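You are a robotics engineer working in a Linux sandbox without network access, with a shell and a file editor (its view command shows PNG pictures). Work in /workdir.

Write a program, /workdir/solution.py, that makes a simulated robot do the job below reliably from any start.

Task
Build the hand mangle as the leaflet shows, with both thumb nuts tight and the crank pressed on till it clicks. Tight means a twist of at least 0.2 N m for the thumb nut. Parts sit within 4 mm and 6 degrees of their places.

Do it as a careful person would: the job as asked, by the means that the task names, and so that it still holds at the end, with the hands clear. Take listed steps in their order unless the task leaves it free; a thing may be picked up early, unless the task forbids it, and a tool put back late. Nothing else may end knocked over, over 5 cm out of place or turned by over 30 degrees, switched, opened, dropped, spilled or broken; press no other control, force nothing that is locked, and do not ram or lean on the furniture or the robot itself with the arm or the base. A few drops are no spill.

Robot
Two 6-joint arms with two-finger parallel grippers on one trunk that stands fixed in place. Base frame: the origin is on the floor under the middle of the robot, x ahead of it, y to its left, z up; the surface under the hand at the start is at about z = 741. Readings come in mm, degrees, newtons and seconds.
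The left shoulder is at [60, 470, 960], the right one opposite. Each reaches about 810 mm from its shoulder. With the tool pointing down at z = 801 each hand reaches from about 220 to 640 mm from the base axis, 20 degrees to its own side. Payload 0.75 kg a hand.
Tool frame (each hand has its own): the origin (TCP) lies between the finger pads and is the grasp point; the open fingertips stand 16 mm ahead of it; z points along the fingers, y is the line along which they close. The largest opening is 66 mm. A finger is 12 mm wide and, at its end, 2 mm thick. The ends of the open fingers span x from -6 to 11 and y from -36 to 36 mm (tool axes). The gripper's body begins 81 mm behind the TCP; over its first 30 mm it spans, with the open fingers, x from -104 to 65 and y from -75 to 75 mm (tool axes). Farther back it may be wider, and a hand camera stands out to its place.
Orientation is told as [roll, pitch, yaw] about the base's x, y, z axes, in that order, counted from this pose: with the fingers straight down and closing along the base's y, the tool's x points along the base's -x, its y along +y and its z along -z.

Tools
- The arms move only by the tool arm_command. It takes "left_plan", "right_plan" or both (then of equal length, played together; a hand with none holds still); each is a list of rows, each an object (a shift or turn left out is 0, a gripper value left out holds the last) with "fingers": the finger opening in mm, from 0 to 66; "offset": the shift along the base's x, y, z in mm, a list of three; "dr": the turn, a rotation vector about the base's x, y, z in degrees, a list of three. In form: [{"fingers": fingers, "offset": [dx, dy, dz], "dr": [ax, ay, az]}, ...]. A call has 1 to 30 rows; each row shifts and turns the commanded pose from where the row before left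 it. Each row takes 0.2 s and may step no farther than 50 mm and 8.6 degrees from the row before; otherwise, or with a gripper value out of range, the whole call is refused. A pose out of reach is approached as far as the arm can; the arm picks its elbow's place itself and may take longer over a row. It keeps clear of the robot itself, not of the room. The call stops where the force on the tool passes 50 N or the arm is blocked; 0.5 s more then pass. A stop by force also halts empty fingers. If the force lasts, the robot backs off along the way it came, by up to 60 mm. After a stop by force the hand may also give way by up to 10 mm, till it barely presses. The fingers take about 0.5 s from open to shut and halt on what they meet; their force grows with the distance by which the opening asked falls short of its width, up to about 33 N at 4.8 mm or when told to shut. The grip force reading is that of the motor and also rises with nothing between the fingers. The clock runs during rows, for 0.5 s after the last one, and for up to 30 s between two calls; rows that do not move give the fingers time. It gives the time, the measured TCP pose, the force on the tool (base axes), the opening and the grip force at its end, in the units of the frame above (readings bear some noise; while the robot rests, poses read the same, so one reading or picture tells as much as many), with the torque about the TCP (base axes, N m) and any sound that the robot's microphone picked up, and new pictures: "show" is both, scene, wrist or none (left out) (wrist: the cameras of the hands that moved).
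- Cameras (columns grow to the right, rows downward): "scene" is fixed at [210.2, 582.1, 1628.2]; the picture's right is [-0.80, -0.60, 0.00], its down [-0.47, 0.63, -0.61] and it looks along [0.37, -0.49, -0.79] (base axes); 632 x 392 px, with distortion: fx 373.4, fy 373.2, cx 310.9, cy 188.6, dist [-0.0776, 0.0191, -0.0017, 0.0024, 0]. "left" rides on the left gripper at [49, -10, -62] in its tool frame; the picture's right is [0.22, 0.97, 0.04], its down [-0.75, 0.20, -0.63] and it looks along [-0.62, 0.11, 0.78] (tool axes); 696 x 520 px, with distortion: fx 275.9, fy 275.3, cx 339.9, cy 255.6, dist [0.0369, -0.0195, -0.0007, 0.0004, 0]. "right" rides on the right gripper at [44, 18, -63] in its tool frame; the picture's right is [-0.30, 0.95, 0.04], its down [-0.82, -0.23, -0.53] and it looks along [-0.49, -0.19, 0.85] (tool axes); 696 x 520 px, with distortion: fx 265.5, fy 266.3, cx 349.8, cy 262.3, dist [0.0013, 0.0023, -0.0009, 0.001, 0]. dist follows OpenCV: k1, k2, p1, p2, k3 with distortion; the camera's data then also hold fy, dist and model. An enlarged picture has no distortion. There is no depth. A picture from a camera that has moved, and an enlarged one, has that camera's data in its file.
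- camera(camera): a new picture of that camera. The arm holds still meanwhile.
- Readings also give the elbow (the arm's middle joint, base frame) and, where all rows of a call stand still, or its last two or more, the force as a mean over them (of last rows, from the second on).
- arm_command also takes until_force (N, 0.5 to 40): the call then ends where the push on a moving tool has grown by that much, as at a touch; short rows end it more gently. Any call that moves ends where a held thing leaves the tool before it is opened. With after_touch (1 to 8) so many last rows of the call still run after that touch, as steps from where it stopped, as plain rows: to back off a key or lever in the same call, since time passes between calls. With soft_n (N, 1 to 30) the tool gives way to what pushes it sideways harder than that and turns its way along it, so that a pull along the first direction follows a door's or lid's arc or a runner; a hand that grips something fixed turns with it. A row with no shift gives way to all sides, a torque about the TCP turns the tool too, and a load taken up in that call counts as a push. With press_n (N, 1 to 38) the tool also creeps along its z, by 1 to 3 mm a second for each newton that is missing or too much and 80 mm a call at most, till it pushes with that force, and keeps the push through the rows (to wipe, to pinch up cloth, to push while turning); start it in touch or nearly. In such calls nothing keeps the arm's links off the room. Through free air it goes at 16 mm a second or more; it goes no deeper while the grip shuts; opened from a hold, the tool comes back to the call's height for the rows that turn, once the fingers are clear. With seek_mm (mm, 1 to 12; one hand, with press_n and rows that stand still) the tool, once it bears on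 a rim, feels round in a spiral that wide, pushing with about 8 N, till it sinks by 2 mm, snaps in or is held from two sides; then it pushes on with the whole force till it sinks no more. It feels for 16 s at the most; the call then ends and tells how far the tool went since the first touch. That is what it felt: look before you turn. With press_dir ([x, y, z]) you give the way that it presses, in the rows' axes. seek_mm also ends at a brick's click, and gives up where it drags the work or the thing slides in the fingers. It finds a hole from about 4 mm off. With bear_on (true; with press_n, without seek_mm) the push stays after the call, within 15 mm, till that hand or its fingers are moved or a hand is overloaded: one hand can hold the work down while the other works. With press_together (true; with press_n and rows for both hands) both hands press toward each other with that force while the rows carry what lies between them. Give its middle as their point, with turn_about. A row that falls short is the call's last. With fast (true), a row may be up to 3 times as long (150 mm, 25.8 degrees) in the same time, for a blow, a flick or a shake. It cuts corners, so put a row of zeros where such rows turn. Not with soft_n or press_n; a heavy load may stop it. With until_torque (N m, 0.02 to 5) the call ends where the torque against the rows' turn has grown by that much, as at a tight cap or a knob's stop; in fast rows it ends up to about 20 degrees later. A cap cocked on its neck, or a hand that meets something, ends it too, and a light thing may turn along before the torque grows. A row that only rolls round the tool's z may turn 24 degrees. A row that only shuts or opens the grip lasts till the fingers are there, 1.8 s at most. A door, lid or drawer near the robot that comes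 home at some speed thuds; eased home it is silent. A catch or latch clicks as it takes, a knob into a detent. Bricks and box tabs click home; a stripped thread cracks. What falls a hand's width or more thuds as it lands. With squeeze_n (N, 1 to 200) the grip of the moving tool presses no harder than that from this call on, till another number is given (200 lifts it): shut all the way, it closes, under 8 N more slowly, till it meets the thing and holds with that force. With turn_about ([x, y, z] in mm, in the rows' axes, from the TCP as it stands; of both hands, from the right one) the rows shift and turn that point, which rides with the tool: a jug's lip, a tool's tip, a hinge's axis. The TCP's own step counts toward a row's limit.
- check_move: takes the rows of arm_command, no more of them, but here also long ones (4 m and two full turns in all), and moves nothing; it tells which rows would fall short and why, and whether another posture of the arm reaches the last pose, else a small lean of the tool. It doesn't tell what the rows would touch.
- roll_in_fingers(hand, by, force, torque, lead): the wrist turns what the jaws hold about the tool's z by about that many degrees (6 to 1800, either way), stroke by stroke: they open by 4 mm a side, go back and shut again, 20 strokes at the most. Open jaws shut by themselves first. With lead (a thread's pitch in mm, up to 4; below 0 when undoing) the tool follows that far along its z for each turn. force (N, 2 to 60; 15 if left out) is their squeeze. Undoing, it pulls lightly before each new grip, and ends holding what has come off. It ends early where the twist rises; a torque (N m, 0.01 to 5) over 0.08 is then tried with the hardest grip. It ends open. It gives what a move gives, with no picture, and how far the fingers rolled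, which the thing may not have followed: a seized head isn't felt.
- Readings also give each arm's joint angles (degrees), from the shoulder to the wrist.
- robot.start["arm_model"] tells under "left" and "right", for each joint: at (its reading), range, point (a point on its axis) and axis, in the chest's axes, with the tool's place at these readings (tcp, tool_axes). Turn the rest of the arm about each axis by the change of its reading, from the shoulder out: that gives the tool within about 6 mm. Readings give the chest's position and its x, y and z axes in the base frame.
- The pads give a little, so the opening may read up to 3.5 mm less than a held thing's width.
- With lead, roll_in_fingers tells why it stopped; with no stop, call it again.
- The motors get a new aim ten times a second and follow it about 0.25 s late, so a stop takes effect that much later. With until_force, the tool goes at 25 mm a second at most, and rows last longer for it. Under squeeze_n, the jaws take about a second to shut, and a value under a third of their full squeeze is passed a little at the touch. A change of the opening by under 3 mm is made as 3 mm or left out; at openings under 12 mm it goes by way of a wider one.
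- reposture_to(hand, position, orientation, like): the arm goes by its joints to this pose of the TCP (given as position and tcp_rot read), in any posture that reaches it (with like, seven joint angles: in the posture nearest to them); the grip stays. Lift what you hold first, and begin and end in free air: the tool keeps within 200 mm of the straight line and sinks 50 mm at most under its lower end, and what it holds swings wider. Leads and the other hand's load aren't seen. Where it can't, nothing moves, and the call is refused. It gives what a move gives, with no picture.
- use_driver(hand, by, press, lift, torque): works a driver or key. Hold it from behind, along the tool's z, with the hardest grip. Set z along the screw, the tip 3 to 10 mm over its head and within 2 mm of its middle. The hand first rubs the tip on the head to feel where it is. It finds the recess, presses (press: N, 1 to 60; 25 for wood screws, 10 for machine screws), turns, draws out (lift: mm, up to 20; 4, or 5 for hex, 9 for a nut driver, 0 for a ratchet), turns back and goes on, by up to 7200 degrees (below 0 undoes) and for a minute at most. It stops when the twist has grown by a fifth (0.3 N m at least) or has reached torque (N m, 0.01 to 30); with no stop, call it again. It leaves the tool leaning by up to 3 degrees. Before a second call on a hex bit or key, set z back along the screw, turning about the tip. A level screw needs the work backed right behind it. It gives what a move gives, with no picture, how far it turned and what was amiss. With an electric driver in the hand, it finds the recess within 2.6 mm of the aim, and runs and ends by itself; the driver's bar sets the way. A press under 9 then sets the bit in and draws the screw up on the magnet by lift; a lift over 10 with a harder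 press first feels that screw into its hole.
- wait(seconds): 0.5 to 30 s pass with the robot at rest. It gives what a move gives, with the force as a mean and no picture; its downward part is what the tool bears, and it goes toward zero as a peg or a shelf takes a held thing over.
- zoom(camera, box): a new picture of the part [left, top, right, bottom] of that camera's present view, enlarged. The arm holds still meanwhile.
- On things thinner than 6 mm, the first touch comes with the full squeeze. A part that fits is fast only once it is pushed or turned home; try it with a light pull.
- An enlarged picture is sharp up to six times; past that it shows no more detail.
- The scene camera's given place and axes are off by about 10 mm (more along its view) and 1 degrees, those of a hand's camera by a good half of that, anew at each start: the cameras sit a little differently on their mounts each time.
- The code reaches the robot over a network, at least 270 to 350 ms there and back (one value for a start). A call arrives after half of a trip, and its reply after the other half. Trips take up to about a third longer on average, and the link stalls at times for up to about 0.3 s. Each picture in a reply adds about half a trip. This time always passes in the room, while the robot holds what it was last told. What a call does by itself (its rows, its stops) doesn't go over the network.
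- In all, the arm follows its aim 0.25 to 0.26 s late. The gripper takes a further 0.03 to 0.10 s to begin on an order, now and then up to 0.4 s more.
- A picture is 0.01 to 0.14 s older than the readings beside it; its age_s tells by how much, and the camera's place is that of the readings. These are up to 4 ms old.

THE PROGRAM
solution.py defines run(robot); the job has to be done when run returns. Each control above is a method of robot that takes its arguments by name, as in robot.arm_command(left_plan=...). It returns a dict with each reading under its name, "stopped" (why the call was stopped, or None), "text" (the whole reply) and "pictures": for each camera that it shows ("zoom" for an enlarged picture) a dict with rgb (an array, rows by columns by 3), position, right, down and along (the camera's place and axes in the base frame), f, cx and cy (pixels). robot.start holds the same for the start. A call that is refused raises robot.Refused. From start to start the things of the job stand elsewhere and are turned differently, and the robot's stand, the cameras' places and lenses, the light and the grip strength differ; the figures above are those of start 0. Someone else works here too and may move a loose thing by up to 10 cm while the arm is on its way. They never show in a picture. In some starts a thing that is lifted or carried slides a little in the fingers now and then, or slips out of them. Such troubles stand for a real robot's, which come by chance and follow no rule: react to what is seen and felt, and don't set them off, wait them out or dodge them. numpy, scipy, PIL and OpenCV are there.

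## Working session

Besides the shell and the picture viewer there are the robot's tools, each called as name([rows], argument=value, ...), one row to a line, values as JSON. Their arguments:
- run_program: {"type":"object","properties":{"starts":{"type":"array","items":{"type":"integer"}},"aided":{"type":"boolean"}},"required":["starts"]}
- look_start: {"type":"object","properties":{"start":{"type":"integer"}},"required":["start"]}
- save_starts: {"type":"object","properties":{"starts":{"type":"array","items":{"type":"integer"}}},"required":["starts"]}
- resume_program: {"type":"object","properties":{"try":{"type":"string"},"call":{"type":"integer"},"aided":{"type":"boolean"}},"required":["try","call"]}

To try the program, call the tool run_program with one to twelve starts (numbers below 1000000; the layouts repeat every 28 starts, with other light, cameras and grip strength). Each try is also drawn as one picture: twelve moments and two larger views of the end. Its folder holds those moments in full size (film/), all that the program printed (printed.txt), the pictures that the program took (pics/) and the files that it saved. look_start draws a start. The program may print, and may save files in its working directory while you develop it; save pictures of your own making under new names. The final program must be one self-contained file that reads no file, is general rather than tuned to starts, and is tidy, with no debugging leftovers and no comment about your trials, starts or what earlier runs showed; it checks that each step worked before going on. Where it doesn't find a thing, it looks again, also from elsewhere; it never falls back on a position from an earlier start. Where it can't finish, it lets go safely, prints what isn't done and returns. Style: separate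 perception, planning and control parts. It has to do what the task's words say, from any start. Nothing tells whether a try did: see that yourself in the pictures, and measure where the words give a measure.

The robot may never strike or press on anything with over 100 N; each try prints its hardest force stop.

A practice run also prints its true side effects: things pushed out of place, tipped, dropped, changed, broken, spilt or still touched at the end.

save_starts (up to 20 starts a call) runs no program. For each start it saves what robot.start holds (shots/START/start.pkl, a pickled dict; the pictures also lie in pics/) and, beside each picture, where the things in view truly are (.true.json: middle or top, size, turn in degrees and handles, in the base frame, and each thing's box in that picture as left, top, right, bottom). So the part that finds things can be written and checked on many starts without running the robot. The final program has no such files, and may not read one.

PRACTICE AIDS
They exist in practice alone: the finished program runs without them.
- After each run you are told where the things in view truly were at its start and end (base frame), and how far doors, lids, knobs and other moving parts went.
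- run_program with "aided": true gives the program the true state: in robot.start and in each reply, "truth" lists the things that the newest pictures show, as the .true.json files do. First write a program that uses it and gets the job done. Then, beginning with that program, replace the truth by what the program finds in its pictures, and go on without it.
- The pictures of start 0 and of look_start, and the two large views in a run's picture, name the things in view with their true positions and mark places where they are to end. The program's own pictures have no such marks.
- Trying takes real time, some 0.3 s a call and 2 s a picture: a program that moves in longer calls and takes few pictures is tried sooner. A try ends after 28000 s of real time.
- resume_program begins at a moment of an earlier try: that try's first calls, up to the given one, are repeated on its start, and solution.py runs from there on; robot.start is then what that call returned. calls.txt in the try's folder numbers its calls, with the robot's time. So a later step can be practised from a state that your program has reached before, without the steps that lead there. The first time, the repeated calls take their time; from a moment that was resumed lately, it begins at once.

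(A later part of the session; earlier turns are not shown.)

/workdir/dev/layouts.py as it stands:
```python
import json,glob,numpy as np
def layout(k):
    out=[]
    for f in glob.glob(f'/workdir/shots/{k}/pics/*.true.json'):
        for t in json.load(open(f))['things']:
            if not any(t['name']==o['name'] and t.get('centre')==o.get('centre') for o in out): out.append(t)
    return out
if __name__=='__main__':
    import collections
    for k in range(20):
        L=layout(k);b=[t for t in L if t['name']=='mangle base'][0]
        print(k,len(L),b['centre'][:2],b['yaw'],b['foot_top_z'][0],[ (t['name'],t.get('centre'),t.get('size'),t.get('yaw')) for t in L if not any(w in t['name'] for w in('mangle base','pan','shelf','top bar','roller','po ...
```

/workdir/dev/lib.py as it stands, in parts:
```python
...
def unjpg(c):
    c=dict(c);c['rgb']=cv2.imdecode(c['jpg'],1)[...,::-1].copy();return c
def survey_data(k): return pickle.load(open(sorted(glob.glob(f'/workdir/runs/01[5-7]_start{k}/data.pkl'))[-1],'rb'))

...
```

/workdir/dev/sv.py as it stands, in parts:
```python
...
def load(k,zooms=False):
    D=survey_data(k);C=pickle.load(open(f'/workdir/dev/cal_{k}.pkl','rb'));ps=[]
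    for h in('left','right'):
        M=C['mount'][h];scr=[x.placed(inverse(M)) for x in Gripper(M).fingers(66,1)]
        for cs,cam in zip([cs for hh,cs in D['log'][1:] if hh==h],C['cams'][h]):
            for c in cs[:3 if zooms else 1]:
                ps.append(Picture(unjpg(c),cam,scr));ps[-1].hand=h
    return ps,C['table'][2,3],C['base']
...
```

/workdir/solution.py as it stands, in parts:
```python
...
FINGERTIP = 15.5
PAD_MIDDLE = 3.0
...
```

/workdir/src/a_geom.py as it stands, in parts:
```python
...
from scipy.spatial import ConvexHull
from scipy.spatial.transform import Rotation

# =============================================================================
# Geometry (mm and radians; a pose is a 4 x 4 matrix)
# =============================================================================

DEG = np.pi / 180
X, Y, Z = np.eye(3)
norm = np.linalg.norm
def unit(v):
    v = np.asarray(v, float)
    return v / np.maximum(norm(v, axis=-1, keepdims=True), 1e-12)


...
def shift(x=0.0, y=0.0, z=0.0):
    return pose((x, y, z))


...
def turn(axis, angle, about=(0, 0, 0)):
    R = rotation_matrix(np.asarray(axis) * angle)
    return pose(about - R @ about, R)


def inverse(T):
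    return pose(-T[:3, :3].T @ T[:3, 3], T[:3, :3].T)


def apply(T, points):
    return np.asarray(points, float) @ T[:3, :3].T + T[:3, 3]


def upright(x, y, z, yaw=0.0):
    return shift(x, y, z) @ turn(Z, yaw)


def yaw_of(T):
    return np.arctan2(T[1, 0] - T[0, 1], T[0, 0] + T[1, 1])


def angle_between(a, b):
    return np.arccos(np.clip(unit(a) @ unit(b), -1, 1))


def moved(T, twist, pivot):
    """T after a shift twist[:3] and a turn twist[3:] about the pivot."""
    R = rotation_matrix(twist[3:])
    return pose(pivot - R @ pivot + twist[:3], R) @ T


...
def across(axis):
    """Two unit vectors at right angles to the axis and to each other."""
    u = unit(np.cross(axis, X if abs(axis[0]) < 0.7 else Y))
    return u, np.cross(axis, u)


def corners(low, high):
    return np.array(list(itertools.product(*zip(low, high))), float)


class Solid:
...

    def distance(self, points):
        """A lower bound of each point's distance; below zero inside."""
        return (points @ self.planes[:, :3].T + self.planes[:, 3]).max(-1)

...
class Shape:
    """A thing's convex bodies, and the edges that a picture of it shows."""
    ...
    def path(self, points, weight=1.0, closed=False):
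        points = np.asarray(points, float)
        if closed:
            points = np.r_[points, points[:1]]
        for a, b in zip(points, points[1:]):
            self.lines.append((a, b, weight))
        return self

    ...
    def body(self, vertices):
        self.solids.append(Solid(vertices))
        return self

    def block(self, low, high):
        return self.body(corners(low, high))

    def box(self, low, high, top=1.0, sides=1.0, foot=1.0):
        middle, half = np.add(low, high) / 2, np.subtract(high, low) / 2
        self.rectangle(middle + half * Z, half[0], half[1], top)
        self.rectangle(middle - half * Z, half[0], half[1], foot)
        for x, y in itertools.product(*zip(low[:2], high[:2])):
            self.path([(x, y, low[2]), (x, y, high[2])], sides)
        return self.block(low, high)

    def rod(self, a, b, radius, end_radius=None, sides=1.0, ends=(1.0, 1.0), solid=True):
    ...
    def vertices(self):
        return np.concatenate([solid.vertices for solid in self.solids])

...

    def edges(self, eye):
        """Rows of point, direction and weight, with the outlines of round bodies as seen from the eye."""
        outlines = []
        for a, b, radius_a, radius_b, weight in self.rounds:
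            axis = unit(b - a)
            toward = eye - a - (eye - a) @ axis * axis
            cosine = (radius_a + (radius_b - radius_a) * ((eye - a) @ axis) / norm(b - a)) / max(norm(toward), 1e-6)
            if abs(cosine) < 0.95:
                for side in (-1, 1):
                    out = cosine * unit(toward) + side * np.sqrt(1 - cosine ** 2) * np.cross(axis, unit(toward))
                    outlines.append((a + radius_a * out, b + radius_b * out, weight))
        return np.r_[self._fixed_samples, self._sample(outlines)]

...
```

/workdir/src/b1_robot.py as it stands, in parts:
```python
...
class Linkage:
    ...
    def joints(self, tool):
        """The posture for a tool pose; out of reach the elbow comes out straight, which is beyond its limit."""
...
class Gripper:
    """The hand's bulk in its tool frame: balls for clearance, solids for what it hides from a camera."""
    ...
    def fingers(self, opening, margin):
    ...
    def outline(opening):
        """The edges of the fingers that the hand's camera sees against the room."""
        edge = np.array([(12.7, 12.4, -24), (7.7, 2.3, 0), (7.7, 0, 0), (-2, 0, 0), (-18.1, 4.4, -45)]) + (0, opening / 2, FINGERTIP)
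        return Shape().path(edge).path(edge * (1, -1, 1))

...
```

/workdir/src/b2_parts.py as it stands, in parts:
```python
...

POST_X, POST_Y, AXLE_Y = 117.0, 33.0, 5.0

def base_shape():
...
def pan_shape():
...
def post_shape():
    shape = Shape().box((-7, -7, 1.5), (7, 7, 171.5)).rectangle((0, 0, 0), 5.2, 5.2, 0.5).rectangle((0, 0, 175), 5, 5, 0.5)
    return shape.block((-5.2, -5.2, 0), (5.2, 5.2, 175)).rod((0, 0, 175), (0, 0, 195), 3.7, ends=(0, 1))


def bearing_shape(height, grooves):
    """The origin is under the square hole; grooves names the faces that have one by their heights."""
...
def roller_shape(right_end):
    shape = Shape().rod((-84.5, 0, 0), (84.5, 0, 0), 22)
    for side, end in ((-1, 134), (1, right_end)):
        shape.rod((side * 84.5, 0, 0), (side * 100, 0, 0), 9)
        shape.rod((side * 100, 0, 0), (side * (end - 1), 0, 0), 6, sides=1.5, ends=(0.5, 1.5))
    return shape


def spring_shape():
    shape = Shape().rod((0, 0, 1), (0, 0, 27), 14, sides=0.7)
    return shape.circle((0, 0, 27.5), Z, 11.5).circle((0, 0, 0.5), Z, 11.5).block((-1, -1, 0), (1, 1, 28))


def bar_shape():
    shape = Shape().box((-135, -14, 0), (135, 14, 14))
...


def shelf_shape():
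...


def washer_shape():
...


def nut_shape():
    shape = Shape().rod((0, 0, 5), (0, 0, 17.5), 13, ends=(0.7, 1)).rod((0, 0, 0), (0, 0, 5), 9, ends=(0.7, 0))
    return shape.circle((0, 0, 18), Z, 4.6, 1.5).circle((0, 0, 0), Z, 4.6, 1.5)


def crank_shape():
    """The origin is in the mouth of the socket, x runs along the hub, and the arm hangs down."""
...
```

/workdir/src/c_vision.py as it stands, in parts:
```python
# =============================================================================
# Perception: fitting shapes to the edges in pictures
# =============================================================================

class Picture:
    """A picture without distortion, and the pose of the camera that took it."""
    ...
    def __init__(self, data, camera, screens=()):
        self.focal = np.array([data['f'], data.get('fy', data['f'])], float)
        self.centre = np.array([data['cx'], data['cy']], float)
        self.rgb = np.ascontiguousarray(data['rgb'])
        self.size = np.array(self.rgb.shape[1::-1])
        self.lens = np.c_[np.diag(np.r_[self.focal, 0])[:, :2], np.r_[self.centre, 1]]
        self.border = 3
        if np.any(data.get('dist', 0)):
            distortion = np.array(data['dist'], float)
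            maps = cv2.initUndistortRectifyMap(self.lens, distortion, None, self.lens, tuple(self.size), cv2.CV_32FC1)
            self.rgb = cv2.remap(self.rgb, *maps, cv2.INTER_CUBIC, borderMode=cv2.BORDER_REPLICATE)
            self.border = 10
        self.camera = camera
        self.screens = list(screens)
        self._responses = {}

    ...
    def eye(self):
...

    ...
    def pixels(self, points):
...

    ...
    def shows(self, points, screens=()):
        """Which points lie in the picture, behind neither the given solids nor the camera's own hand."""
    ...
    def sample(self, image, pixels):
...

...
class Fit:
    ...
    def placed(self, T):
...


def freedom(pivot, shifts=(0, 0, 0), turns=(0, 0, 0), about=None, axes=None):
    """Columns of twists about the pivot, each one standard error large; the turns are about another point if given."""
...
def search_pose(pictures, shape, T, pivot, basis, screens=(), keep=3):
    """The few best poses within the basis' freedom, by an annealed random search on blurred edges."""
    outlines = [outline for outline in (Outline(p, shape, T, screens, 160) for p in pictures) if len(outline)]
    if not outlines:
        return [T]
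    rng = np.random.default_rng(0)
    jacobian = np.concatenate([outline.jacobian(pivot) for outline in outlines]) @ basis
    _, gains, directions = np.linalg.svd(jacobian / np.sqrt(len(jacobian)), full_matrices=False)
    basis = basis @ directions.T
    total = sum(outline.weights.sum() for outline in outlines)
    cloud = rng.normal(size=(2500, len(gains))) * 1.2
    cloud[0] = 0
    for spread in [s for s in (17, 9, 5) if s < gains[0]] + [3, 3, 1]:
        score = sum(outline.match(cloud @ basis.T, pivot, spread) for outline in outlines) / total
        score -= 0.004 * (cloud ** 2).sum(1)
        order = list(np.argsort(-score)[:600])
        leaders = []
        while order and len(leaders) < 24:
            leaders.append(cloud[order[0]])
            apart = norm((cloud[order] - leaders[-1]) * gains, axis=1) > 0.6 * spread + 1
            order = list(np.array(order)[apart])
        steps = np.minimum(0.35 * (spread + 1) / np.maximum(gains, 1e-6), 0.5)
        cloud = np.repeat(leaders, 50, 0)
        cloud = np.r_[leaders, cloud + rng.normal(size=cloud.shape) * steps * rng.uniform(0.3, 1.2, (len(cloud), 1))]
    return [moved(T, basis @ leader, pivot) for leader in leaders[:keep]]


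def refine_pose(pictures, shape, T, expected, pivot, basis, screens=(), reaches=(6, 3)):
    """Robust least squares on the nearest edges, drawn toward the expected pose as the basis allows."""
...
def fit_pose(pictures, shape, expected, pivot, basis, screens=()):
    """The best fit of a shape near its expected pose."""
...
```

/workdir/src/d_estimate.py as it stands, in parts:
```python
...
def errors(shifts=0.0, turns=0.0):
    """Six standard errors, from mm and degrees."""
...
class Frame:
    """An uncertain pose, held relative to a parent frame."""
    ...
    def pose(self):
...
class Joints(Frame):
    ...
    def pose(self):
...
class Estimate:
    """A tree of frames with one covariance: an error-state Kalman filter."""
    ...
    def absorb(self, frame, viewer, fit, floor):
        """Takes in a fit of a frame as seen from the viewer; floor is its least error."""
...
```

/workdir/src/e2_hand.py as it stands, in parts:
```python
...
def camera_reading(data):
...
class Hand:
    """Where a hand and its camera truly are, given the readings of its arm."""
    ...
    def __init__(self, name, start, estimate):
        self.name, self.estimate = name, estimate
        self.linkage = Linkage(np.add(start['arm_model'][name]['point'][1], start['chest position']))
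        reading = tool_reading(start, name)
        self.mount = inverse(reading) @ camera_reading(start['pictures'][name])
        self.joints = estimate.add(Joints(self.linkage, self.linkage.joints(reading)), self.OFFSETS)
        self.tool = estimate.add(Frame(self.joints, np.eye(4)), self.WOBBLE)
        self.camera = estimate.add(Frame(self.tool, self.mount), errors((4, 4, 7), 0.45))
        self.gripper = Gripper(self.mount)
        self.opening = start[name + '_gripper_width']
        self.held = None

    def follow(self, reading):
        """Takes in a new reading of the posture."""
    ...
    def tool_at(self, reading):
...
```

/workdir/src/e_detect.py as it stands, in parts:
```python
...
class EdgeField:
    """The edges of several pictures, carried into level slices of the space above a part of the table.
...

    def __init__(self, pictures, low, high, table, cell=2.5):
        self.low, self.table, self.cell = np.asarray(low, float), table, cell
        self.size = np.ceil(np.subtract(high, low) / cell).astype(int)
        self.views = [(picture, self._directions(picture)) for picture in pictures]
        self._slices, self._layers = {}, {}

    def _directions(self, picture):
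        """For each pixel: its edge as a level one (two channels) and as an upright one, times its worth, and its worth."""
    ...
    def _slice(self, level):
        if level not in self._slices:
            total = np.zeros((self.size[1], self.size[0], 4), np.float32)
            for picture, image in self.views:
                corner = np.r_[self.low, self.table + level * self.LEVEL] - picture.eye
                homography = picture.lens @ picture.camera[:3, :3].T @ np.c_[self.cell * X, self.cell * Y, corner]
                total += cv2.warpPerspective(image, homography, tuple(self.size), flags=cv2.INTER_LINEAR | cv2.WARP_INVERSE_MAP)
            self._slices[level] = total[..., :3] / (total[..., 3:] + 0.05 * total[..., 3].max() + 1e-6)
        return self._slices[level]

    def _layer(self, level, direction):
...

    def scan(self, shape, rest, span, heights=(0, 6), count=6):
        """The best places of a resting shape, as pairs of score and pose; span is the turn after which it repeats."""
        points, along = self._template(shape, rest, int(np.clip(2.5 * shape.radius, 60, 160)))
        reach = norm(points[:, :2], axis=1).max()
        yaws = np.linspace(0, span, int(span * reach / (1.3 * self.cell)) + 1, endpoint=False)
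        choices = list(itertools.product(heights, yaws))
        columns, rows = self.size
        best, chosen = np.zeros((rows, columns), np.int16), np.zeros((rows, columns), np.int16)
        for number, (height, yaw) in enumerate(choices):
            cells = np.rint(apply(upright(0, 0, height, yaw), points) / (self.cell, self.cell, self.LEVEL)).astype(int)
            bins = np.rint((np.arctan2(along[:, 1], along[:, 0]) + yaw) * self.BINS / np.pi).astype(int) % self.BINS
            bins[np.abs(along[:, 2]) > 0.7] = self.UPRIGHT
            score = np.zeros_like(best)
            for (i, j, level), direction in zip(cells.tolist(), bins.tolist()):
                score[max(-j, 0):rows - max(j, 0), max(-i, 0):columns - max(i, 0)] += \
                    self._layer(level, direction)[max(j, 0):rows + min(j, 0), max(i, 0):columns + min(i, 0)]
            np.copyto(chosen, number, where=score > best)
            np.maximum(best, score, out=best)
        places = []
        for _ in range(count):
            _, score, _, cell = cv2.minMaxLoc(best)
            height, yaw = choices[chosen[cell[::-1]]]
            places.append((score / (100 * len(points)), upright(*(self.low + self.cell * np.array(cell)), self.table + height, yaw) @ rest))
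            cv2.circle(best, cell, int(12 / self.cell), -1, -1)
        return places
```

View /workdir/m.png

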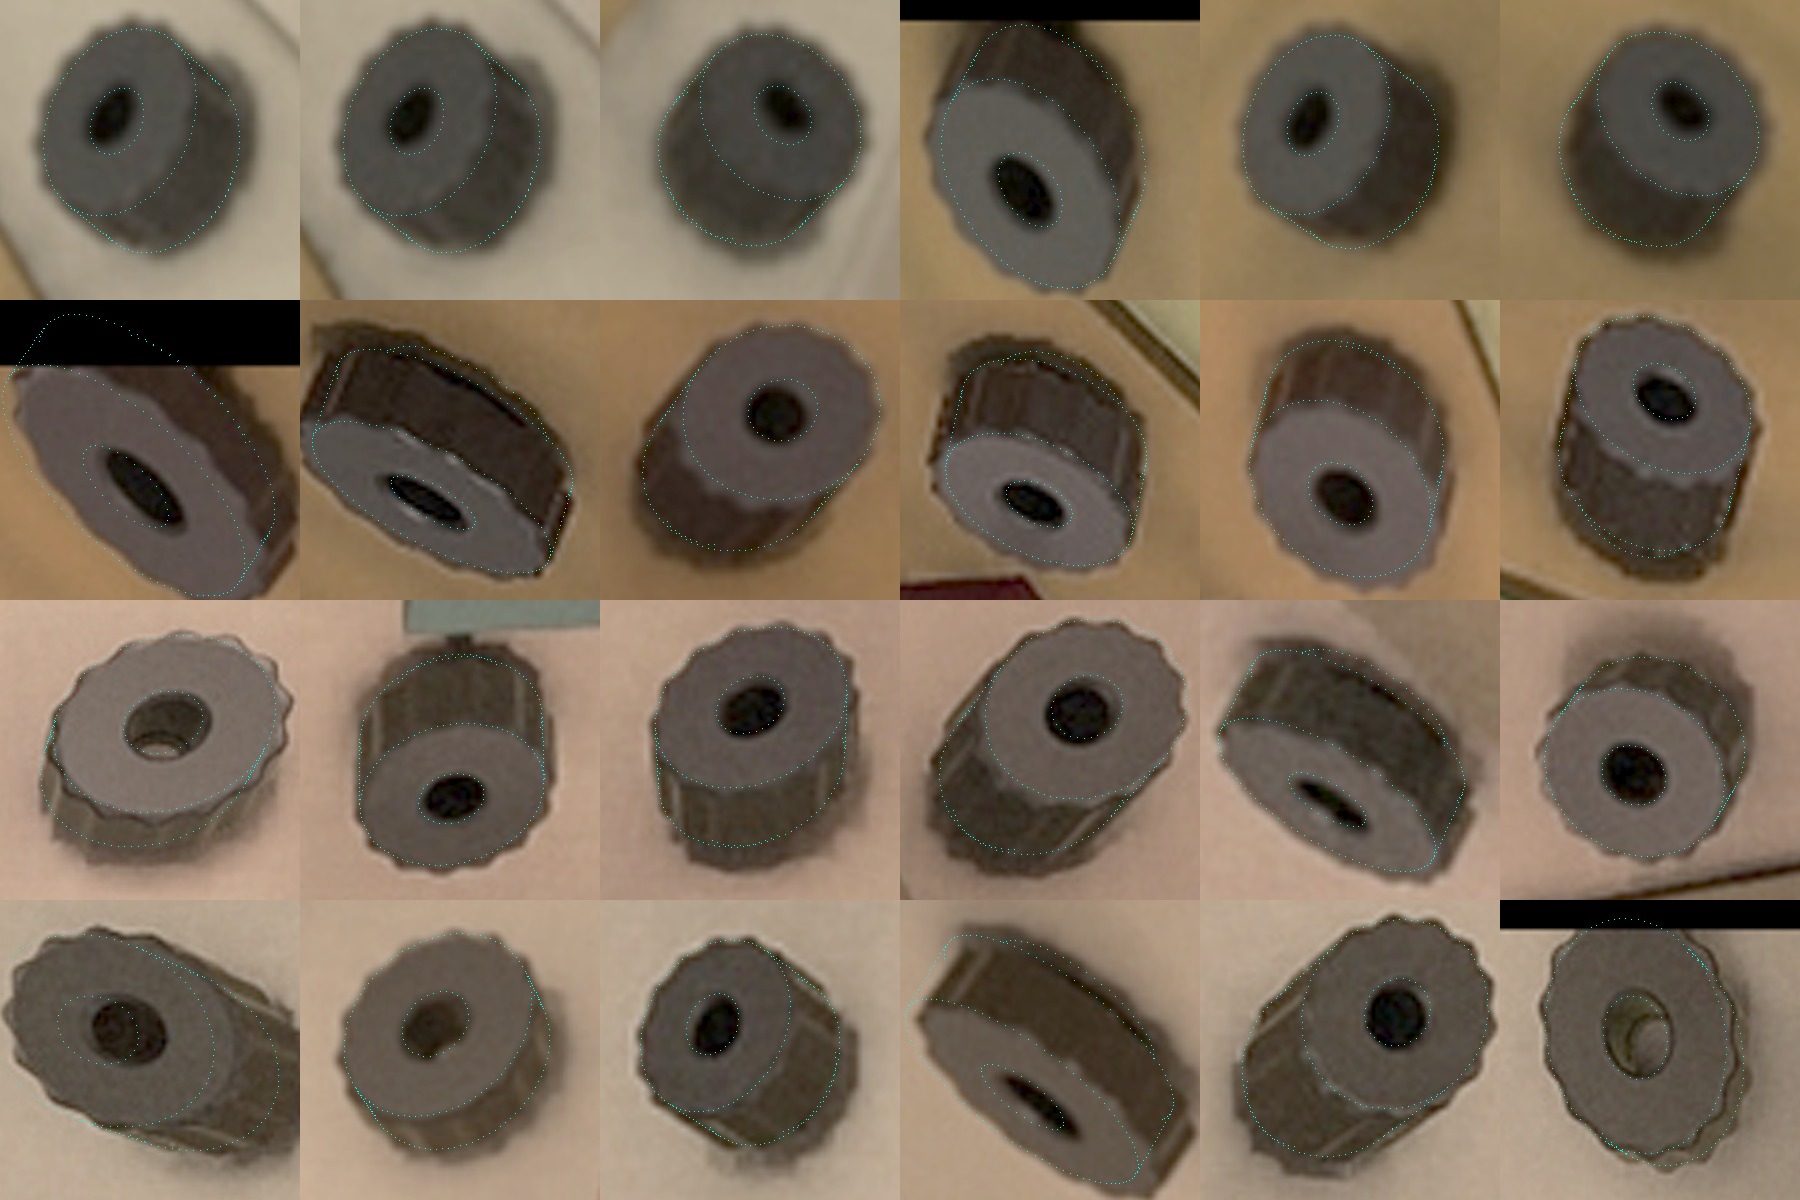

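```bash
cd /workdir && python - <<'E'
s=open('src/b2_parts.py').read()
s=s.replace("""(0, 0, 17.5), 13, ends""","""(0, 0, 18), 13.4, ends""").replace("Z, 4.6, 1.5)","Z, 4.1, 1.5)")
s=s.replace("""    shape = Shape().rod((-84.5, 0, 0), (84.5, 0, 0), 22)""","""    shape = Shape().rod((-84.5, 0, 0), (84.5, 0, 0), 22, sides=0.6)""")
s+='''

def left_board_shape():
    return Shape().box((-140, -165, 0), (140, 165, BOARD), sides=0, foot=0.5)


def right_board_shape():
    shape = Shape().box((-130, -165, 0), (130, 165, BOARD), 0.6, 0, 0.3).box((88, 118, BOARD), (102, 142, 20))
    for x in (-100, -35):
        shape.box((x - 16, 114, BOARD), (x + 16, 146, 32))
    for x in (30, 95):
        shape.rod((x, -75, BOARD), (x, -75, 14), 6, sides=0, ends=(0, 0))
    return shape


def leaflet_shape():
    sheet = [(-210, 0, 0), (210, 0, 0), (210, 128, 271), (-210, 128, 271)]
    return Shape().path(sheet, closed=True).body(sheet + [(-210, 200, 0), (210, 200, 0)])


def table_shape():
    return Shape().path([(-598, 500, 0), (-598, 0, 0), (598, 0, 0), (598, 500, 0)]).block((-598, 0, -100), (598, 700, 0))


@dataclass
class Pinch:
    """A way to hold a part: the fingers close along the axis, their tips some depth beyond the point."""
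    point: tuple
    axis: np.ndarray
    width: float
    depth: float
    cost: float = 0.0


@dataclass(eq=False)
class Kind:
    """What is known of a kind of thing.

    colour is its brightness, red against green, and blue against green: logarithms, with the base's paint as zero.
    downs are the directions that can point down as it rests, the usual one first.
    """
    name: str
    shape: Shape
    colour: tuple = None
    mass: float = 0.0
    downs: tuple = (-Z,)
    symmetries: tuple = (np.eye(4),)
    pinches: tuple = ()

    def rest(self, down):
        """The pose in which it rests over the origin."""
        T = pose(rotation=Rotation.align_vectors([-Z], [unit(down)])[0].as_matrix())
        points = apply(T, self.shape.vertices)
        return shift(*-(points.min(0) + points.max(0))[:2] / 2, -points[:, 2].min()) @ T

    def span(self, down):
        """The turn after which it looks the same, resting that way."""
        return 2 * np.pi / sum(angle_between(S[:3, :3] @ down, down) < 0.01 for S in self.symmetries)

    @cached_property
    def grips(self):
        """A pinch for each family of grips, and the tool's pose in the part's frame by family and symmetry."""
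        pinches, poses = [], []
        for pinch, side, angle in itertools.product(self.pinches, (1, -1), np.arange(0, 360, 7.5) * DEG):
            u, v = across(pinch.axis)
            ahead = np.cos(angle) * u + np.sin(angle) * v
            axes = np.c_[np.cross(side * pinch.axis, ahead), side * pinch.axis, ahead]
            pinches.append(pinch)
            poses.append(pose(pinch.point, axes) @ shift(-PAD_MIDDLE, 0, pinch.depth - FINGERTIP))
        return pinches, np.array(self.symmetries) @ np.array(poses)[:, None]


def repeats(axis, count, flip=None, height=0.0):
    """The symmetries of a thing that repeats round an axis, and may also be turned over about another at some height."""
    turns = [turn(axis, 2 * np.pi * k / count) for k in range(count)]
    return turns if flip is None else turns + [T @ turn(flip, np.pi, height * Z) for T in turns]


def bearing_kind(name, height, grooves, colour):
    pinches = [Pinch((0, -33, height / 2), X, 30, 9), Pinch((0, -38, height / 2), X, 30, 7, 0.5),
               Pinch((0, -14, height / 2), X, 30, 9, 0.5), Pinch((0, -14, height / 2), Z, height, 6, 2)]
    return Kind(name, bearing_shape(height, grooves), colour, 0.001 * height, (-Z, Z, X, -X, Y, -Y),
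                repeats(Z, 1, Y if len(grooves) == 2 else None, height / 2), pinches)


TABLE = Kind('table', table_shape())
LEAFLET = Kind('leaflet', leaflet_shape())
LEFT_BOARD = Kind('left board', left_board_shape(), symmetries=repeats(Z, 2))
RIGHT_BOARD = Kind('right board', right_board_shape())
BASE = Kind('base', base_shape(), (0, 0, 0))
PAN = Kind('drip pan', pan_shape(), (-0.15, 0.29, 0.02), 0.05, (-Z, Z, Y), repeats(Z, 2),
           [Pinch((x, 0, 14), Y, 56, 4, x / 60) for x in (0, 30, 55)] + [Pinch((74.3, 0, 13), X, 1.4, 4, 1.5)])
POST = Kind('square post', post_shape(), (-0.2, 0.38, -0.14), 0.1, (-Z, X), repeats(Z, 4),
            [Pinch((0, 0, z), X, 14, 8, cost) for z, cost in ((160, 0.5), (130, 0.2), (100, 0))])
BEECH = bearing_kind('beech bearing', 33, (33,), (0.05, 0.46, -0.27))
RED = bearing_kind('red bearing', 44, (0, 44), (-0.55, 1.02, -0.07))
BLACK = bearing_kind('black bearing', 23, (0,), (-0.55, 0.27, 0.08))
LONG_ROLLER = Kind('long axle roller', roller_shape(162), (0.5, 0.28, 0), 0.25, (-Z,), repeats(X, 24),
                   [Pinch((x, 0, 0), Y, 44, 10, abs(x) / 8) for x in (-15, 0, 15)])
SHORT_ROLLER = Kind('short axle roller', roller_shape(134), (0.5, 0.28, 0), 0.25, (-Z,), repeats(X, 24, Z),
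                    [Pinch((x, 0, 0), Y, 44, 10, x / 8) for x in (0, 15)])
SPRING = Kind('pressure spring', spring_shape(), (-0.17, 0.3, 0.06), 0.02, (-Z, X), repeats(Z, 24, X, 14),
              [Pinch((0, 0, 14), X, 28, 7)])
BAR = Kind('top bar', bar_shape(), (-0.15, -0.02, -0.01), 0.1, (-Z, Y), repeats(Z, 2, X, 7),
           [Pinch((x, 0, 7), Y, 28, 3, x / 25) for x in (0, 25, 50)] + [Pinch((0, 0, 7), Z, 14, 7, 1)])
WASHER = Kind('washer', washer_shape(), (0.3, 0.42, -0.75), 0.01, (-Z,), repeats(Z, 24, X, 2),
              [Pinch((0, 0, 2), X, 26, 3), Pinch((0, 0, 2), X, 26, 1, 1.5)])
NUT = Kind('thumb nut', nut_shape(), (-0.5, 0.27, 0.09), 0.02, (-Z, Z, X), repeats(Z, 24),
           [Pinch((0, 0, 12), X, 27, 5)])
SHELF = Kind('feed shelf', shelf_shape(), (0.3, 0.41, -0.23), 0.06, (-Z, Y), repeats(Z, 2, X, 7.5),
             [Pinch((x, 0, 7.5), Y, 48, 3, x / 40) for x in (0, 25, 50)] + [Pinch((0, 12, 7.5), Z, 15, 7, 1)])
CRANK = Kind('crank', crank_shape(), (-0.25, 0.05, 0), 0.04, ((-0.03, -1, -0.07), (-0.03, 1, -0.07), (-0.96, 0, -0.27)),
             pinches=[Pinch((18, 0, -28), X, 6.5, 5)])


@dataclass(eq=False)
class Seat:
    """Where a part goes on the base, and the shift that would take it just clear of there."""
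    kind: Kind
    place: np.ndarray
    way: np.ndarray


def seats():
    """The seats in the leaflet's order."""
    def pair(kind, z):
        return [Seat(kind, shift(x, POST_Y, z), (POST_TOP - z) * Z) for x in (-POST_X, POST_X)]

    return [Seat(PAN, shift(0, AXLE_Y, 12), 5 * Z),
            *(Seat(POST, shift(x, POST_Y, POST_TOP - 195), (239 - POST_TOP) * Z) for x in (-POST_X, POST_X)),
            *pair(BEECH, 44), Seat(LONG_ROLLER, shift(0, AXLE_Y, 77), 9 * Z),
            *pair(RED, 77), Seat(SHORT_ROLLER, shift(0, AXLE_Y, 121), 9 * Z),
            *pair(BLACK, 121), *pair(SPRING, 144), Seat(BAR, shift(0, POST_Y, 172), (POST_TOP - 172) * Z),
            *pair(WASHER, 186), *pair(NUT, 190), Seat(SHELF, shift(0, -50, 84), 13 * Z),
            Seat(CRANK, shift(149.5, AXLE_Y, 77), 13 * X)]
'''
s=s.replace("POST_X, POST_Y, AXLE_Y = 117.0, 33.0, 5.0","POST_X, POST_Y, POST_TOP, AXLE_Y = 117.0, 33.0, 209.0, 5.0\nBOARD = 6.0")
open('src/b2_parts.py','w').write(s)
E
python dev/layouts.py | cut -c1-60
```

```text
0 16 [527.0, -15.0] -92.0 741.0 []
1 16 [594.0, 32.0] -111.0 735.0 []
2 16 [539.0, -49.0] -99.0 741.0 []
3 16 [547.0, -62.0] -91.0 734.0 []
4 16 [513.0, -31.0] -100.0 741.0 []
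5 16 [520.0, 30.0] -92.0 743.0 []
6 16 [513.0, 15.0] -99.0 741.0 []
7 16 [533.0, 42.0] -103.0 748.0 []
8 16 [482.0, -149.0] -108.0 731.0 []
9 16 [511.0, -66.0] -94.0 744.0 []
10 16 [487.0, -2.0] -90.0 742.0 []
11 16 [584.0, -58.0] -107.0 740.0 []
12 16 [553.0, -11.0] -82.0 744.0 []
13 16 [557.0, 55.0] -96.0 744.0 []
14 16 [566.0, 18.0] -107.0 750.0 []
15 16 [514.0, -31.0] -68.0 748.0 []
16 16 [544.0, -99.0] -110.0 744.0 []
17 16 [506.0, -17.0] -82.0 749.0 []
18 16 [466.0, 59.0] -86.0 747.0 []
19 16 [527.0, 28.0] -80.0 739.0 []
```

```bash
cd /workdir && python - <<'E'
s=open('src/b2_parts.py').read()
s=s.replace("""    pinches: tuple = ()

""","""    pinches: tuple = ()
    mark: Shape = None

""").replace("""the usual one first.
""","""the usual one first.
    mark is the piece that tells it from a look-alike.
""").replace("for x in (-15, 0, 15)])","for x in (-15, 0, 15)],\n                   Shape().rod((138, 0, 0), (161, 0, 0), 6, ends=(0, 1)))")
open('src/b2_parts.py','w').write(s)
s=open('src/a_geom.py').read()
s=s.replace('''    def edges(self, eye):''','''    @cached_property
    def core(self):
        """Points spread through the first two bodies."""
        rng = np.random.default_rng(0)
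        return np.concatenate([rng.dirichlet(np.full(len(s.vertices), 2.5 / len(s.vertices)), count) @ s.vertices
                               for s, count in zip(self.solids, (30, 15))])

    def edges(self, eye):''')
s=s.replace('''    def distance(self, points):''','''    @cached_property
    def ball(self):
        """The centre and radius of a ball round it."""
        centre = self.vertices.mean(0)
        return centre, norm(self.vertices - centre, axis=1).max()

    def distance(self, points):''')
open('src/a_geom.py','w').write(s)
s=open('src/e_detect.py').read()
s=s.replace("""        self._slices, self._layers = {}, {}
""","""        self._slices, self._layers = {}, {}
""")
s=s.replace("def scan(self, shape, rest, span, heights=(0, 6), count=6):","def scan(self, shape, rest, span, heights=(0,), count=1, taken=()):")
s=s.replace('''        """The best places of a resting shape, as pairs of score and pose; span is the turn after which it repeats."""''',
'''        """The best places of a resting shape, as pairs of score and pose, turned within the span and not in a taken solid."""''')
s=s.replace('''        places = []
''','''        for solid in taken:
            cv2.fillConvexPoly(best, cv2.convexHull(np.rint((solid.vertices[:, :2] - self.low) / self.cell).astype(np.int32)), 0)
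        self._layers.clear()
        places = []
''')
s=s.replace("""                score[max(-j, 0):rows - max(j, 0), max(-i, 0):columns - max(i, 0)] += \\
                    self._layer(level, direction)[max(j, 0):rows + min(j, 0), max(i, 0):columns + min(i, 0)]
""","""                if abs(i) < columns and abs(j) < rows:
                    score[max(-j, 0):rows - max(j, 0), max(-i, 0):columns - max(i, 0)] += \\
                        self._layer(level, direction)[max(j, 0):rows + min(j, 0), max(i, 0):columns + min(i, 0)]
""")
open('src/e_detect.py','w').write(s)
s=open('src/e2_hand.py').read()
s='''# =============================================================================
# Perception: the scene as the robot knows it
# =============================================================================

'''+s
s=s.replace("        self.held = None\n","        self.held = None\n        self.paint = np.zeros(3)\n")
s+='''
    def screens(self):
        """The fingers in the camera's frame."""
        return [finger.placed(inverse(self.camera.local)) for finger in self.gripper.fingers(self.opening, 1.0)]

    def align_camera(self, pictures):
        """Finds how the camera sits from the fingers, which alone stay sharp in the mean of several pictures."""
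        mean = dict(pictures[0], rgb=np.mean([data['rgb'] for data in pictures], 0, np.float32).astype(np.uint8))
        tool = self.tool.pose
        fit = fit_pose([Picture(mean, self.camera.pose)], self.gripper.outline(self.opening), tool, tool[:3, 3],
                       self.estimate.freedom(self.tool, self.camera, tool[:3, 3]))
        if fit.match < 0.6:
            raise Trouble(f"the {self.name} camera doesn't show its fingers")
        self.estimate.absorb(self.tool, self.camera, fit, errors(0.15, 0.25))
        self.gripper = Gripper(self.camera.local)


class Shot(Picture):
    """A picture from a hand's camera."""

    def __init__(self, hand, data):
        self.hand = hand
        self.reading = hand.linkage.joints(camera_reading(data) @ inverse(hand.mount))
        super().__init__(data, None, hand.screens())
        self.renew()

    def renew(self):
        self.camera = self.hand.tool_at(self.reading) @ self.hand.camera.local

    def sight(self, shape, T):
        """How well it would show a placed shape."""
        points = apply(T, corners(shape.vertices.min(0), shape.vertices.max(0)))
        return self.shows(points).mean() * self.focal[0] / norm(self.eye - points.mean(0))


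class Thing(Frame):
    def __init__(self, kind, parent, T):
        super().__init__(parent, inverse(parent.pose) @ T)
        self.kind, self.seat = kind, None

    @property
    def middle(self):
        return apply(self.pose, self.kind.shape.middle)

    @property
    def solids(self):
        return self.kind.shape.placed(self.pose)
'''
open('src/e2_hand.py','w').write(s)
s=open('src/a_geom.py').read()
s=s.replace('''from scipy.spatial.transform import Rotation
''','''from scipy.spatial.transform import Rotation


class Trouble(Exception):
    """A step didn't work as planned."""

''')
open('src/a_geom.py','w').write(s)
E
cat > src/e3_scene.py <<'E'
class Scene:
    """The hands, the table and the things on it."""

    SEEN = 0.5
    LOW, HIGH = np.array([190, -720]), np.array([840, 640])

    def __init__(self, start):
        self.estimate = Estimate()
        self.hands = {name: Hand(name, start, self.estimate) for name in ('left', 'right')}
        self.top = self.estimate.add(Frame(None, shift(z=741)), errors((0, 0, 10), (0.1, 0.1, 0)))
        self.things = []

    @property
    def level(self):
        return self.top.pose[2, 3]

    def the(self, kind):
        return next(thing for thing in self.things if thing.kind is kind)

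    def add(self, kind, T, doubt):
        self.things.append(self.estimate.add(Thing(kind, self.top, T), doubt))
        return self.things[-1]

    def solids(self, *without):
        return [solid for thing in self.things if thing not in without for solid in thing.solids]

    def calibrate(self, shots):
        """Finds the base, and from its many views how far the arms' readings are off."""
        shape = BASE.shape
        ahead = upright(*(self.LOW + self.HIGH) / 2, self.level, np.pi / 2)
        for first in sorted(shots, key=lambda shot: -shot.sight(shape, ahead)):
            T = EdgeField([first], self.LOW, self.HIGH, self.level, 5).scan(shape, np.eye(4), 2 * np.pi)[0][1]
            fit = fit_pose([first], shape, T, T[:3, 3], freedom(T[:3, 3], 12, 3))
            if fit.match > 0.62:
                break
        else:
            raise Trouble("the base isn't to be seen")
        base = self.add(BASE, upright(*fit.pose[:2, 3], self.level, yaw_of(fit.pose)), errors((40, 40, 0), (0, 0, 8)))
        fits = {first: fit.placed(inverse(first.camera))}
        doubt = self.estimate.covariance
        for _ in range(3):
            self.estimate.covariance = doubt.copy()
            for shot in sorted(shots, key=lambda shot: (shot is not first, -shot.sight(shape, base.pose))):
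                hand, pivot = shot.hand, base.pose[:3, 3]
                hand.follow(shot.reading)
                shot.renew()
                if shot not in fits:
                    fit = fit_pose([shot], shape, base.pose, pivot, 1.3 * self.estimate.freedom(base, hand.camera, pivot))
                    if fit.match < self.SEEN or fit.count < 60:
                        continue
                    fits[shot] = fit.placed(inverse(shot.camera))
                self.estimate.absorb(base, hand.camera, fits[shot].placed(shot.camera), errors(0.3, 0.1))
                shot.renew()
        for hand in self.hands.values():
            own = [shot for shot in fits if shot.hand is hand]
            if len(own) < 4:
                raise Trouble(f'the {hand.name} camera shows the base too seldom')
            hand.paint = self._tint(own, apply(base.pose, shape.core))

    @staticmethod
    def _tint(shots, points, screens=()):
        tints = []
        for shot in shots:
            seen = shot.shows(points, screens)
            if seen.mean() > 0.4:
                tints.append(np.log(np.median(shot.sample(shot.rgb, shot.pixels(points[seen])), 0) + 8) - shot.hand.paint)
        return np.median(tints, 0) if tints else np.full(3, np.nan)

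    def _off_colour(self, shots, kind, T, screens):
        """What to take off a fit's match for a colour that isn't the kind's."""
        red, green, blue = self._tint(shots, apply(T, kind.shape.core), screens)
        if kind.colour is None or np.isnan(green):
            return 0.0
        return 0.02 * max(0.0, norm((np.r_[green, red - green, blue - green] - kind.colour) / (0.3, 0.12, 0.16)) ** 2 - 4)

    @staticmethod
    def _in_the_way(solids, shots, centre, radius):
        """The solids that may hide something of a ball from these pictures."""
        centres, radii = (np.array(part) for part in zip(*(solid.ball for solid in solids)))
        near = np.zeros(len(solids), bool)
        for shot in shots:
            line = centre - shot.eye
            share = np.clip((centres - shot.eye) @ line / (line @ line), 0, 1)
            near |= norm(shot.eye + share[:, None] * line - centres, axis=1) < radii + radius
        return list(itertools.compress(solids, near))

    def search(self, field, kind, downs, heights=(0, BOARD), instead=None):
        """The best fit of a kind of thing where no known thing is, or None; instead names a thing that has gone."""
        shape, best = kind.shape, None
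        others = [solid for thing in self.things if thing is not instead and thing.kind not in FLOORS for solid in thing.solids]
        places = [place for down in downs for place in field.scan(shape, kind.rest(down), kind.span(down), heights, 6, others)]
        for _, T in sorted(places, key=lambda place: -place[0])[:4 + 2 * len(downs)]:
            pivot = apply(T, shape.middle)
            shots = sorted(field.pictures, key=lambda shot: -shot.sight(shape, T))[:5]
            screens = self._in_the_way(others, shots, pivot, shape.radius)
            basis = freedom(pivot, 3, min(6, 350 / shape.radius))
            if kind.colour is None or kind is BASE:
                basis = freedom(pivot, (4, 4, 0), (0, 0, 2))
            fit = refine_pose(shots, shape, T, T, pivot, basis, screens, (7, 5, 3))
            if kind.mark:
                fit.match += refine_pose(shots, kind.mark, fit.pose, fit.pose, pivot, basis / 9, screens, (3,)).match - self.SEEN
            fit.match -= self._off_colour(shots, kind, fit.pose, screens)
            if fit.match > (best.match if best else self.SEEN - 0.05):
                best = fit
        return best

    def take_stock(self, shots, kinds):
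        """Adds what the pictures show of these kinds; returns those that they don't."""
        fine = EdgeField(shots, self.LOW, self.HIGH, self.level)
        coarse = fine.regridded((100, -800), (1000, 800), 4)
        missing = []
        for kind in kinds:
            heights = (0,) if kind.colour is None else (0, BOARD, PEG) if kind is WASHER else (0, BOARD)
            fit = self.search(coarse if kind.shape.radius > 120 else fine, kind, kind.downs[:1], heights)
            if fit:
                self.add(kind, fit.pose, errors(2.5, min(4, 150 / kind.shape.radius))).match = fit.match
            else:
                missing.append(kind)
        return missing
E
python - <<'E'
s=open('/workdir/src/b2_parts.py').read()
s=s.replace("BOARD = 6.0","BOARD, PEG = 6.0, 14.0").replace("(x, -75, 14), 6","(x, -75, PEG), 6").replace("BASE = Kind(","FLOORS = (TABLE, LEFT_BOARD, RIGHT_BOARD)\nBASE = Kind(")
open('/workdir/src/b2_parts.py','w').write(s)
s=open('/workdir/src/e_detect.py').read()
s=s.replace('''    def __init__(self, pictures, low, high, table, cell=2.5):
''','''    def __init__(self, pictures, low, high, table, cell=2.5, images=None):
''').replace('''        self.views = [(picture, self._directions(picture)) for picture in pictures]
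        self._slices, self._layers = {}, {}
''','''        self.pictures = pictures
        self.images = images or [self._directions(picture) for picture in pictures]
        self._slices, self._layers = {}, {}

    def regridded(self, low, high, cell):
        return EdgeField(self.pictures, low, high, self.table, cell, self.images)
''').replace("for picture, image in self.views:","for picture, image in zip(self.pictures, self.images):")
open('/workdir/src/e_detect.py','w').write(s)
s=open('/workdir/src/c_vision.py').read()
s=s.replace('''    return [moved(T, basis @ leader, pivot) for leader in leaders[:keep]]''','''    for picture in pictures:
        picture.responses.clear()
    return [moved(T, basis @ leader, pivot) for leader in leaders[:keep]]''').replace("._responses",".responses")
open('/workdir/src/c_vision.py','w').write(s)
E
cd dev && cat > st.py <<'E'
from lib import *
from layouts import layout
import io
def truth_pose(t):
    n=t['name'];c=np.array(t['centre']);y=t['yaw']*DEG
    return c,y
def make_scene(k):
    D=survey_data(k);S=Scene(D['start']);shots=[]
    for h,hand in S.hands.items():
        cs=[unjpg(cs[0]) for hh,cs in D['log'][1:] if hh==h];hand.align_camera(cs);shots+=[Shot(hand,c) for c in cs]
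    S.calibrate(shots);return S,shots
ORDER=[TABLE,LEAFLET,RIGHT_BOARD,LEFT_BOARD,POST,POST,LONG_ROLLER,SHORT_ROLLER,BAR,PAN,SHELF,RED,RED,BEECH,BEECH,BLACK,BLACK,WASHER,WASHER,NUT,NUT,SPRING,SPRING,CRANK]
KINDS={k.name:k for k in ORDER+[BASE]}
def dump(o,f):
    P=pickle.Pickler(open(f,'wb'));P=type('P',(pickle.Pickler,),dict(persistent_id=lambda s,o:o.name if isinstance(o,Kind) else None))(open(f,'wb'));P.dump(o)
def undump(f):
    return type('U',(pickle.Unpickler,),dict(persistent_load=lambda s,n:KINDS[n]))(open(f,'rb')).load()
if __name__=='__main__':
    import resource
    for k in map(int,sys.argv[1:]):
        t=time.time();S,shots=make_scene(k);t1=time.time();miss=S.take_stock(shots,ORDER);L=layout(k);s=''
        off=S.the(BASE).middle-L[0]['centre']
        for th in S.things[1:]:
            d=[norm(th.middle-off-x['centre']) for x in L if x['name'].endswith(th.kind.name)]
            s+=' %s %d%s'%(th.kind.name[:3]+th.kind.name[-1],th.match*100,'(%d)'%min(d) if d else '')
        print(k,'%.0f+%.0f s'%(t1-t,time.time()-t1),resource.getrusage(0).ru_maxrss//1024,'MB',[m.name for m in miss],s,flush=True);dump(S,f'scene_{k}.pkl');del shots
E
(python st.py 0 1 2 3 5 & python st.py 6 8 13 15 18; wait)
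```

```text
6 10+20 s 477 MB ['table']  leat 54 rigd 70 lefd 59 squt 68(4) squt 68(2) lonr 79(6) shor 60(4) topr 81(4) drin 72(5) feef 75(2) redg 73(5) redg 49(3) beeg 77(7) beeg 73(7) blag 77(4) blag 75(4) wasr 70(5) wasr 69(63) thut 80 thut 73 preg 68(227) preg 65(5) crak 70
0 10+20 s 475 MB ['table']  leat 68 rigd 54 lefd 62 squt 63(2) squt 62(3) lonr 76(4) shor 59(3) topr 76(2) drin 69(0) feef 68(2) redg 77(2) redg 73(1) beeg 76(3) beeg 74(2) blag 77(2) blag 76(2) wasr 73(1) wasr 72(64) thut 72 thut 69 preg 69(231) preg 65(1) crak 56
8 11+20 s 477 MB ['table', 'leaflet']  rigd 63 lefd 56 squt 67(0) squt 66(0) lonr 59(3) shor 63(2) topr 78(2) drin 66(4) feef 77(2) redg 80(1) redg 75(0) beeg 73(2) beeg 63(3) blag 73(0) blag 72(2) wasr 77(1) wasr 70(63) thut 72 thut 72 preg 60(1) preg 56(216) crak 67
1 11+20 s 476 MB ['long axle roller']  tabe 54 leat 56 rigd 61 lefd 54 squt 64(1) squt 63(2) shor 54(0) topr 72(1) drin 64(3) feef 67(2) redg 71(2) redg 71(2) beeg 70(0) beeg 66(1) blag 80(1) blag 64(1) wasr 66(63) wasr 65(5) thut 67 thut 67 preg 65(4) preg 64(138) crak 70
13 10+18 s 477 MB ['table']  leat 53 rigd 72 lefd 72 squt 60(1) squt 60(2) lonr 58(7) shor 66(3) topr 81(2) drin 76(3) feef 74(1) redg 80(2) redg 79(1) beeg 81(4) beeg 78(2) blag 81(4) blag 76(2) wasr 78(3) wasr 77(64) thut 77 thut 76 preg 67(3) preg 63(146) crak 69
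2 10+19 s 476 MB []  tabe 45 leat 45 rigd 59 lefd 49 squt 62(3) squt 56(4) lonr 47(3) shor 56(4) topr 80(2) drin 68(5) feef 69(1) redg 73(2) redg 67(3) beeg 77(2) beeg 73(2) blag 77(2) blag 70(3) wasr 77(2) wasr 73(64) thut 72 thut 66 preg 62(2) preg 61(116) crak 72
15 9+19 s 478 MB ['table', 'leaflet']  rigd 70 lefd 63 squt 70(1) squt 66(2) lonr 52(11) shor 53(5) topr 70(3) drin 72(2) feef 75(3) redg 72(2) redg 66(5) beeg 75(3) beeg 70(4) blag 71(5) blag 67(4) wasr 70(5) wasr 62(61) thut 80 thut 70 preg 62(5) preg 59(117) crak 60
3 9+19 s 476 MB ['right board', 'left board', 'beech bearing']  tabe 54 leat 57 squt 66(6) squt 62(3) lonr 55(2) shor 70(1) topr 76(1) drin 69(2) feef 85(2) redg 74(2) redg 71(0) beeg 72(3) blag 79(1) blag 73(0) wasr 68(66) wasr 67(1) thut 76 thut 71 preg 68(152) preg 64(1) crak 68
18 10+19 s 478 MB ['table', 'leaflet', 'long axle roller']  rigd 70 lefd 61 squt 69(1) squt 65(0) shor 61(1) topr 78(1) drin 66(2) feef 64(0) redg 75(1) redg 70(0) beeg 77(1) beeg 77(0) blag 79(1) blag 69(1) wasr 75(2) wasr 69(62) thut 82 thut 71 preg 68(114) preg 65(0) crak 68
5 10+19 s 476 MB []  tabe 46 leat 48 rigd 50 lefd 63 squt 59(2) squt 63(3) lonr 69(3) shor 66(0) topr 79(0) drin 67(1) feef 74(0) redg 81(2) redg 73(1) beeg 71(2) beeg 67(2) blag 76(1) blag 67(3) wasr 69(65) wasr 62(3) thut 74 thut 72 preg 68(2) preg 62(165) crak 61
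```

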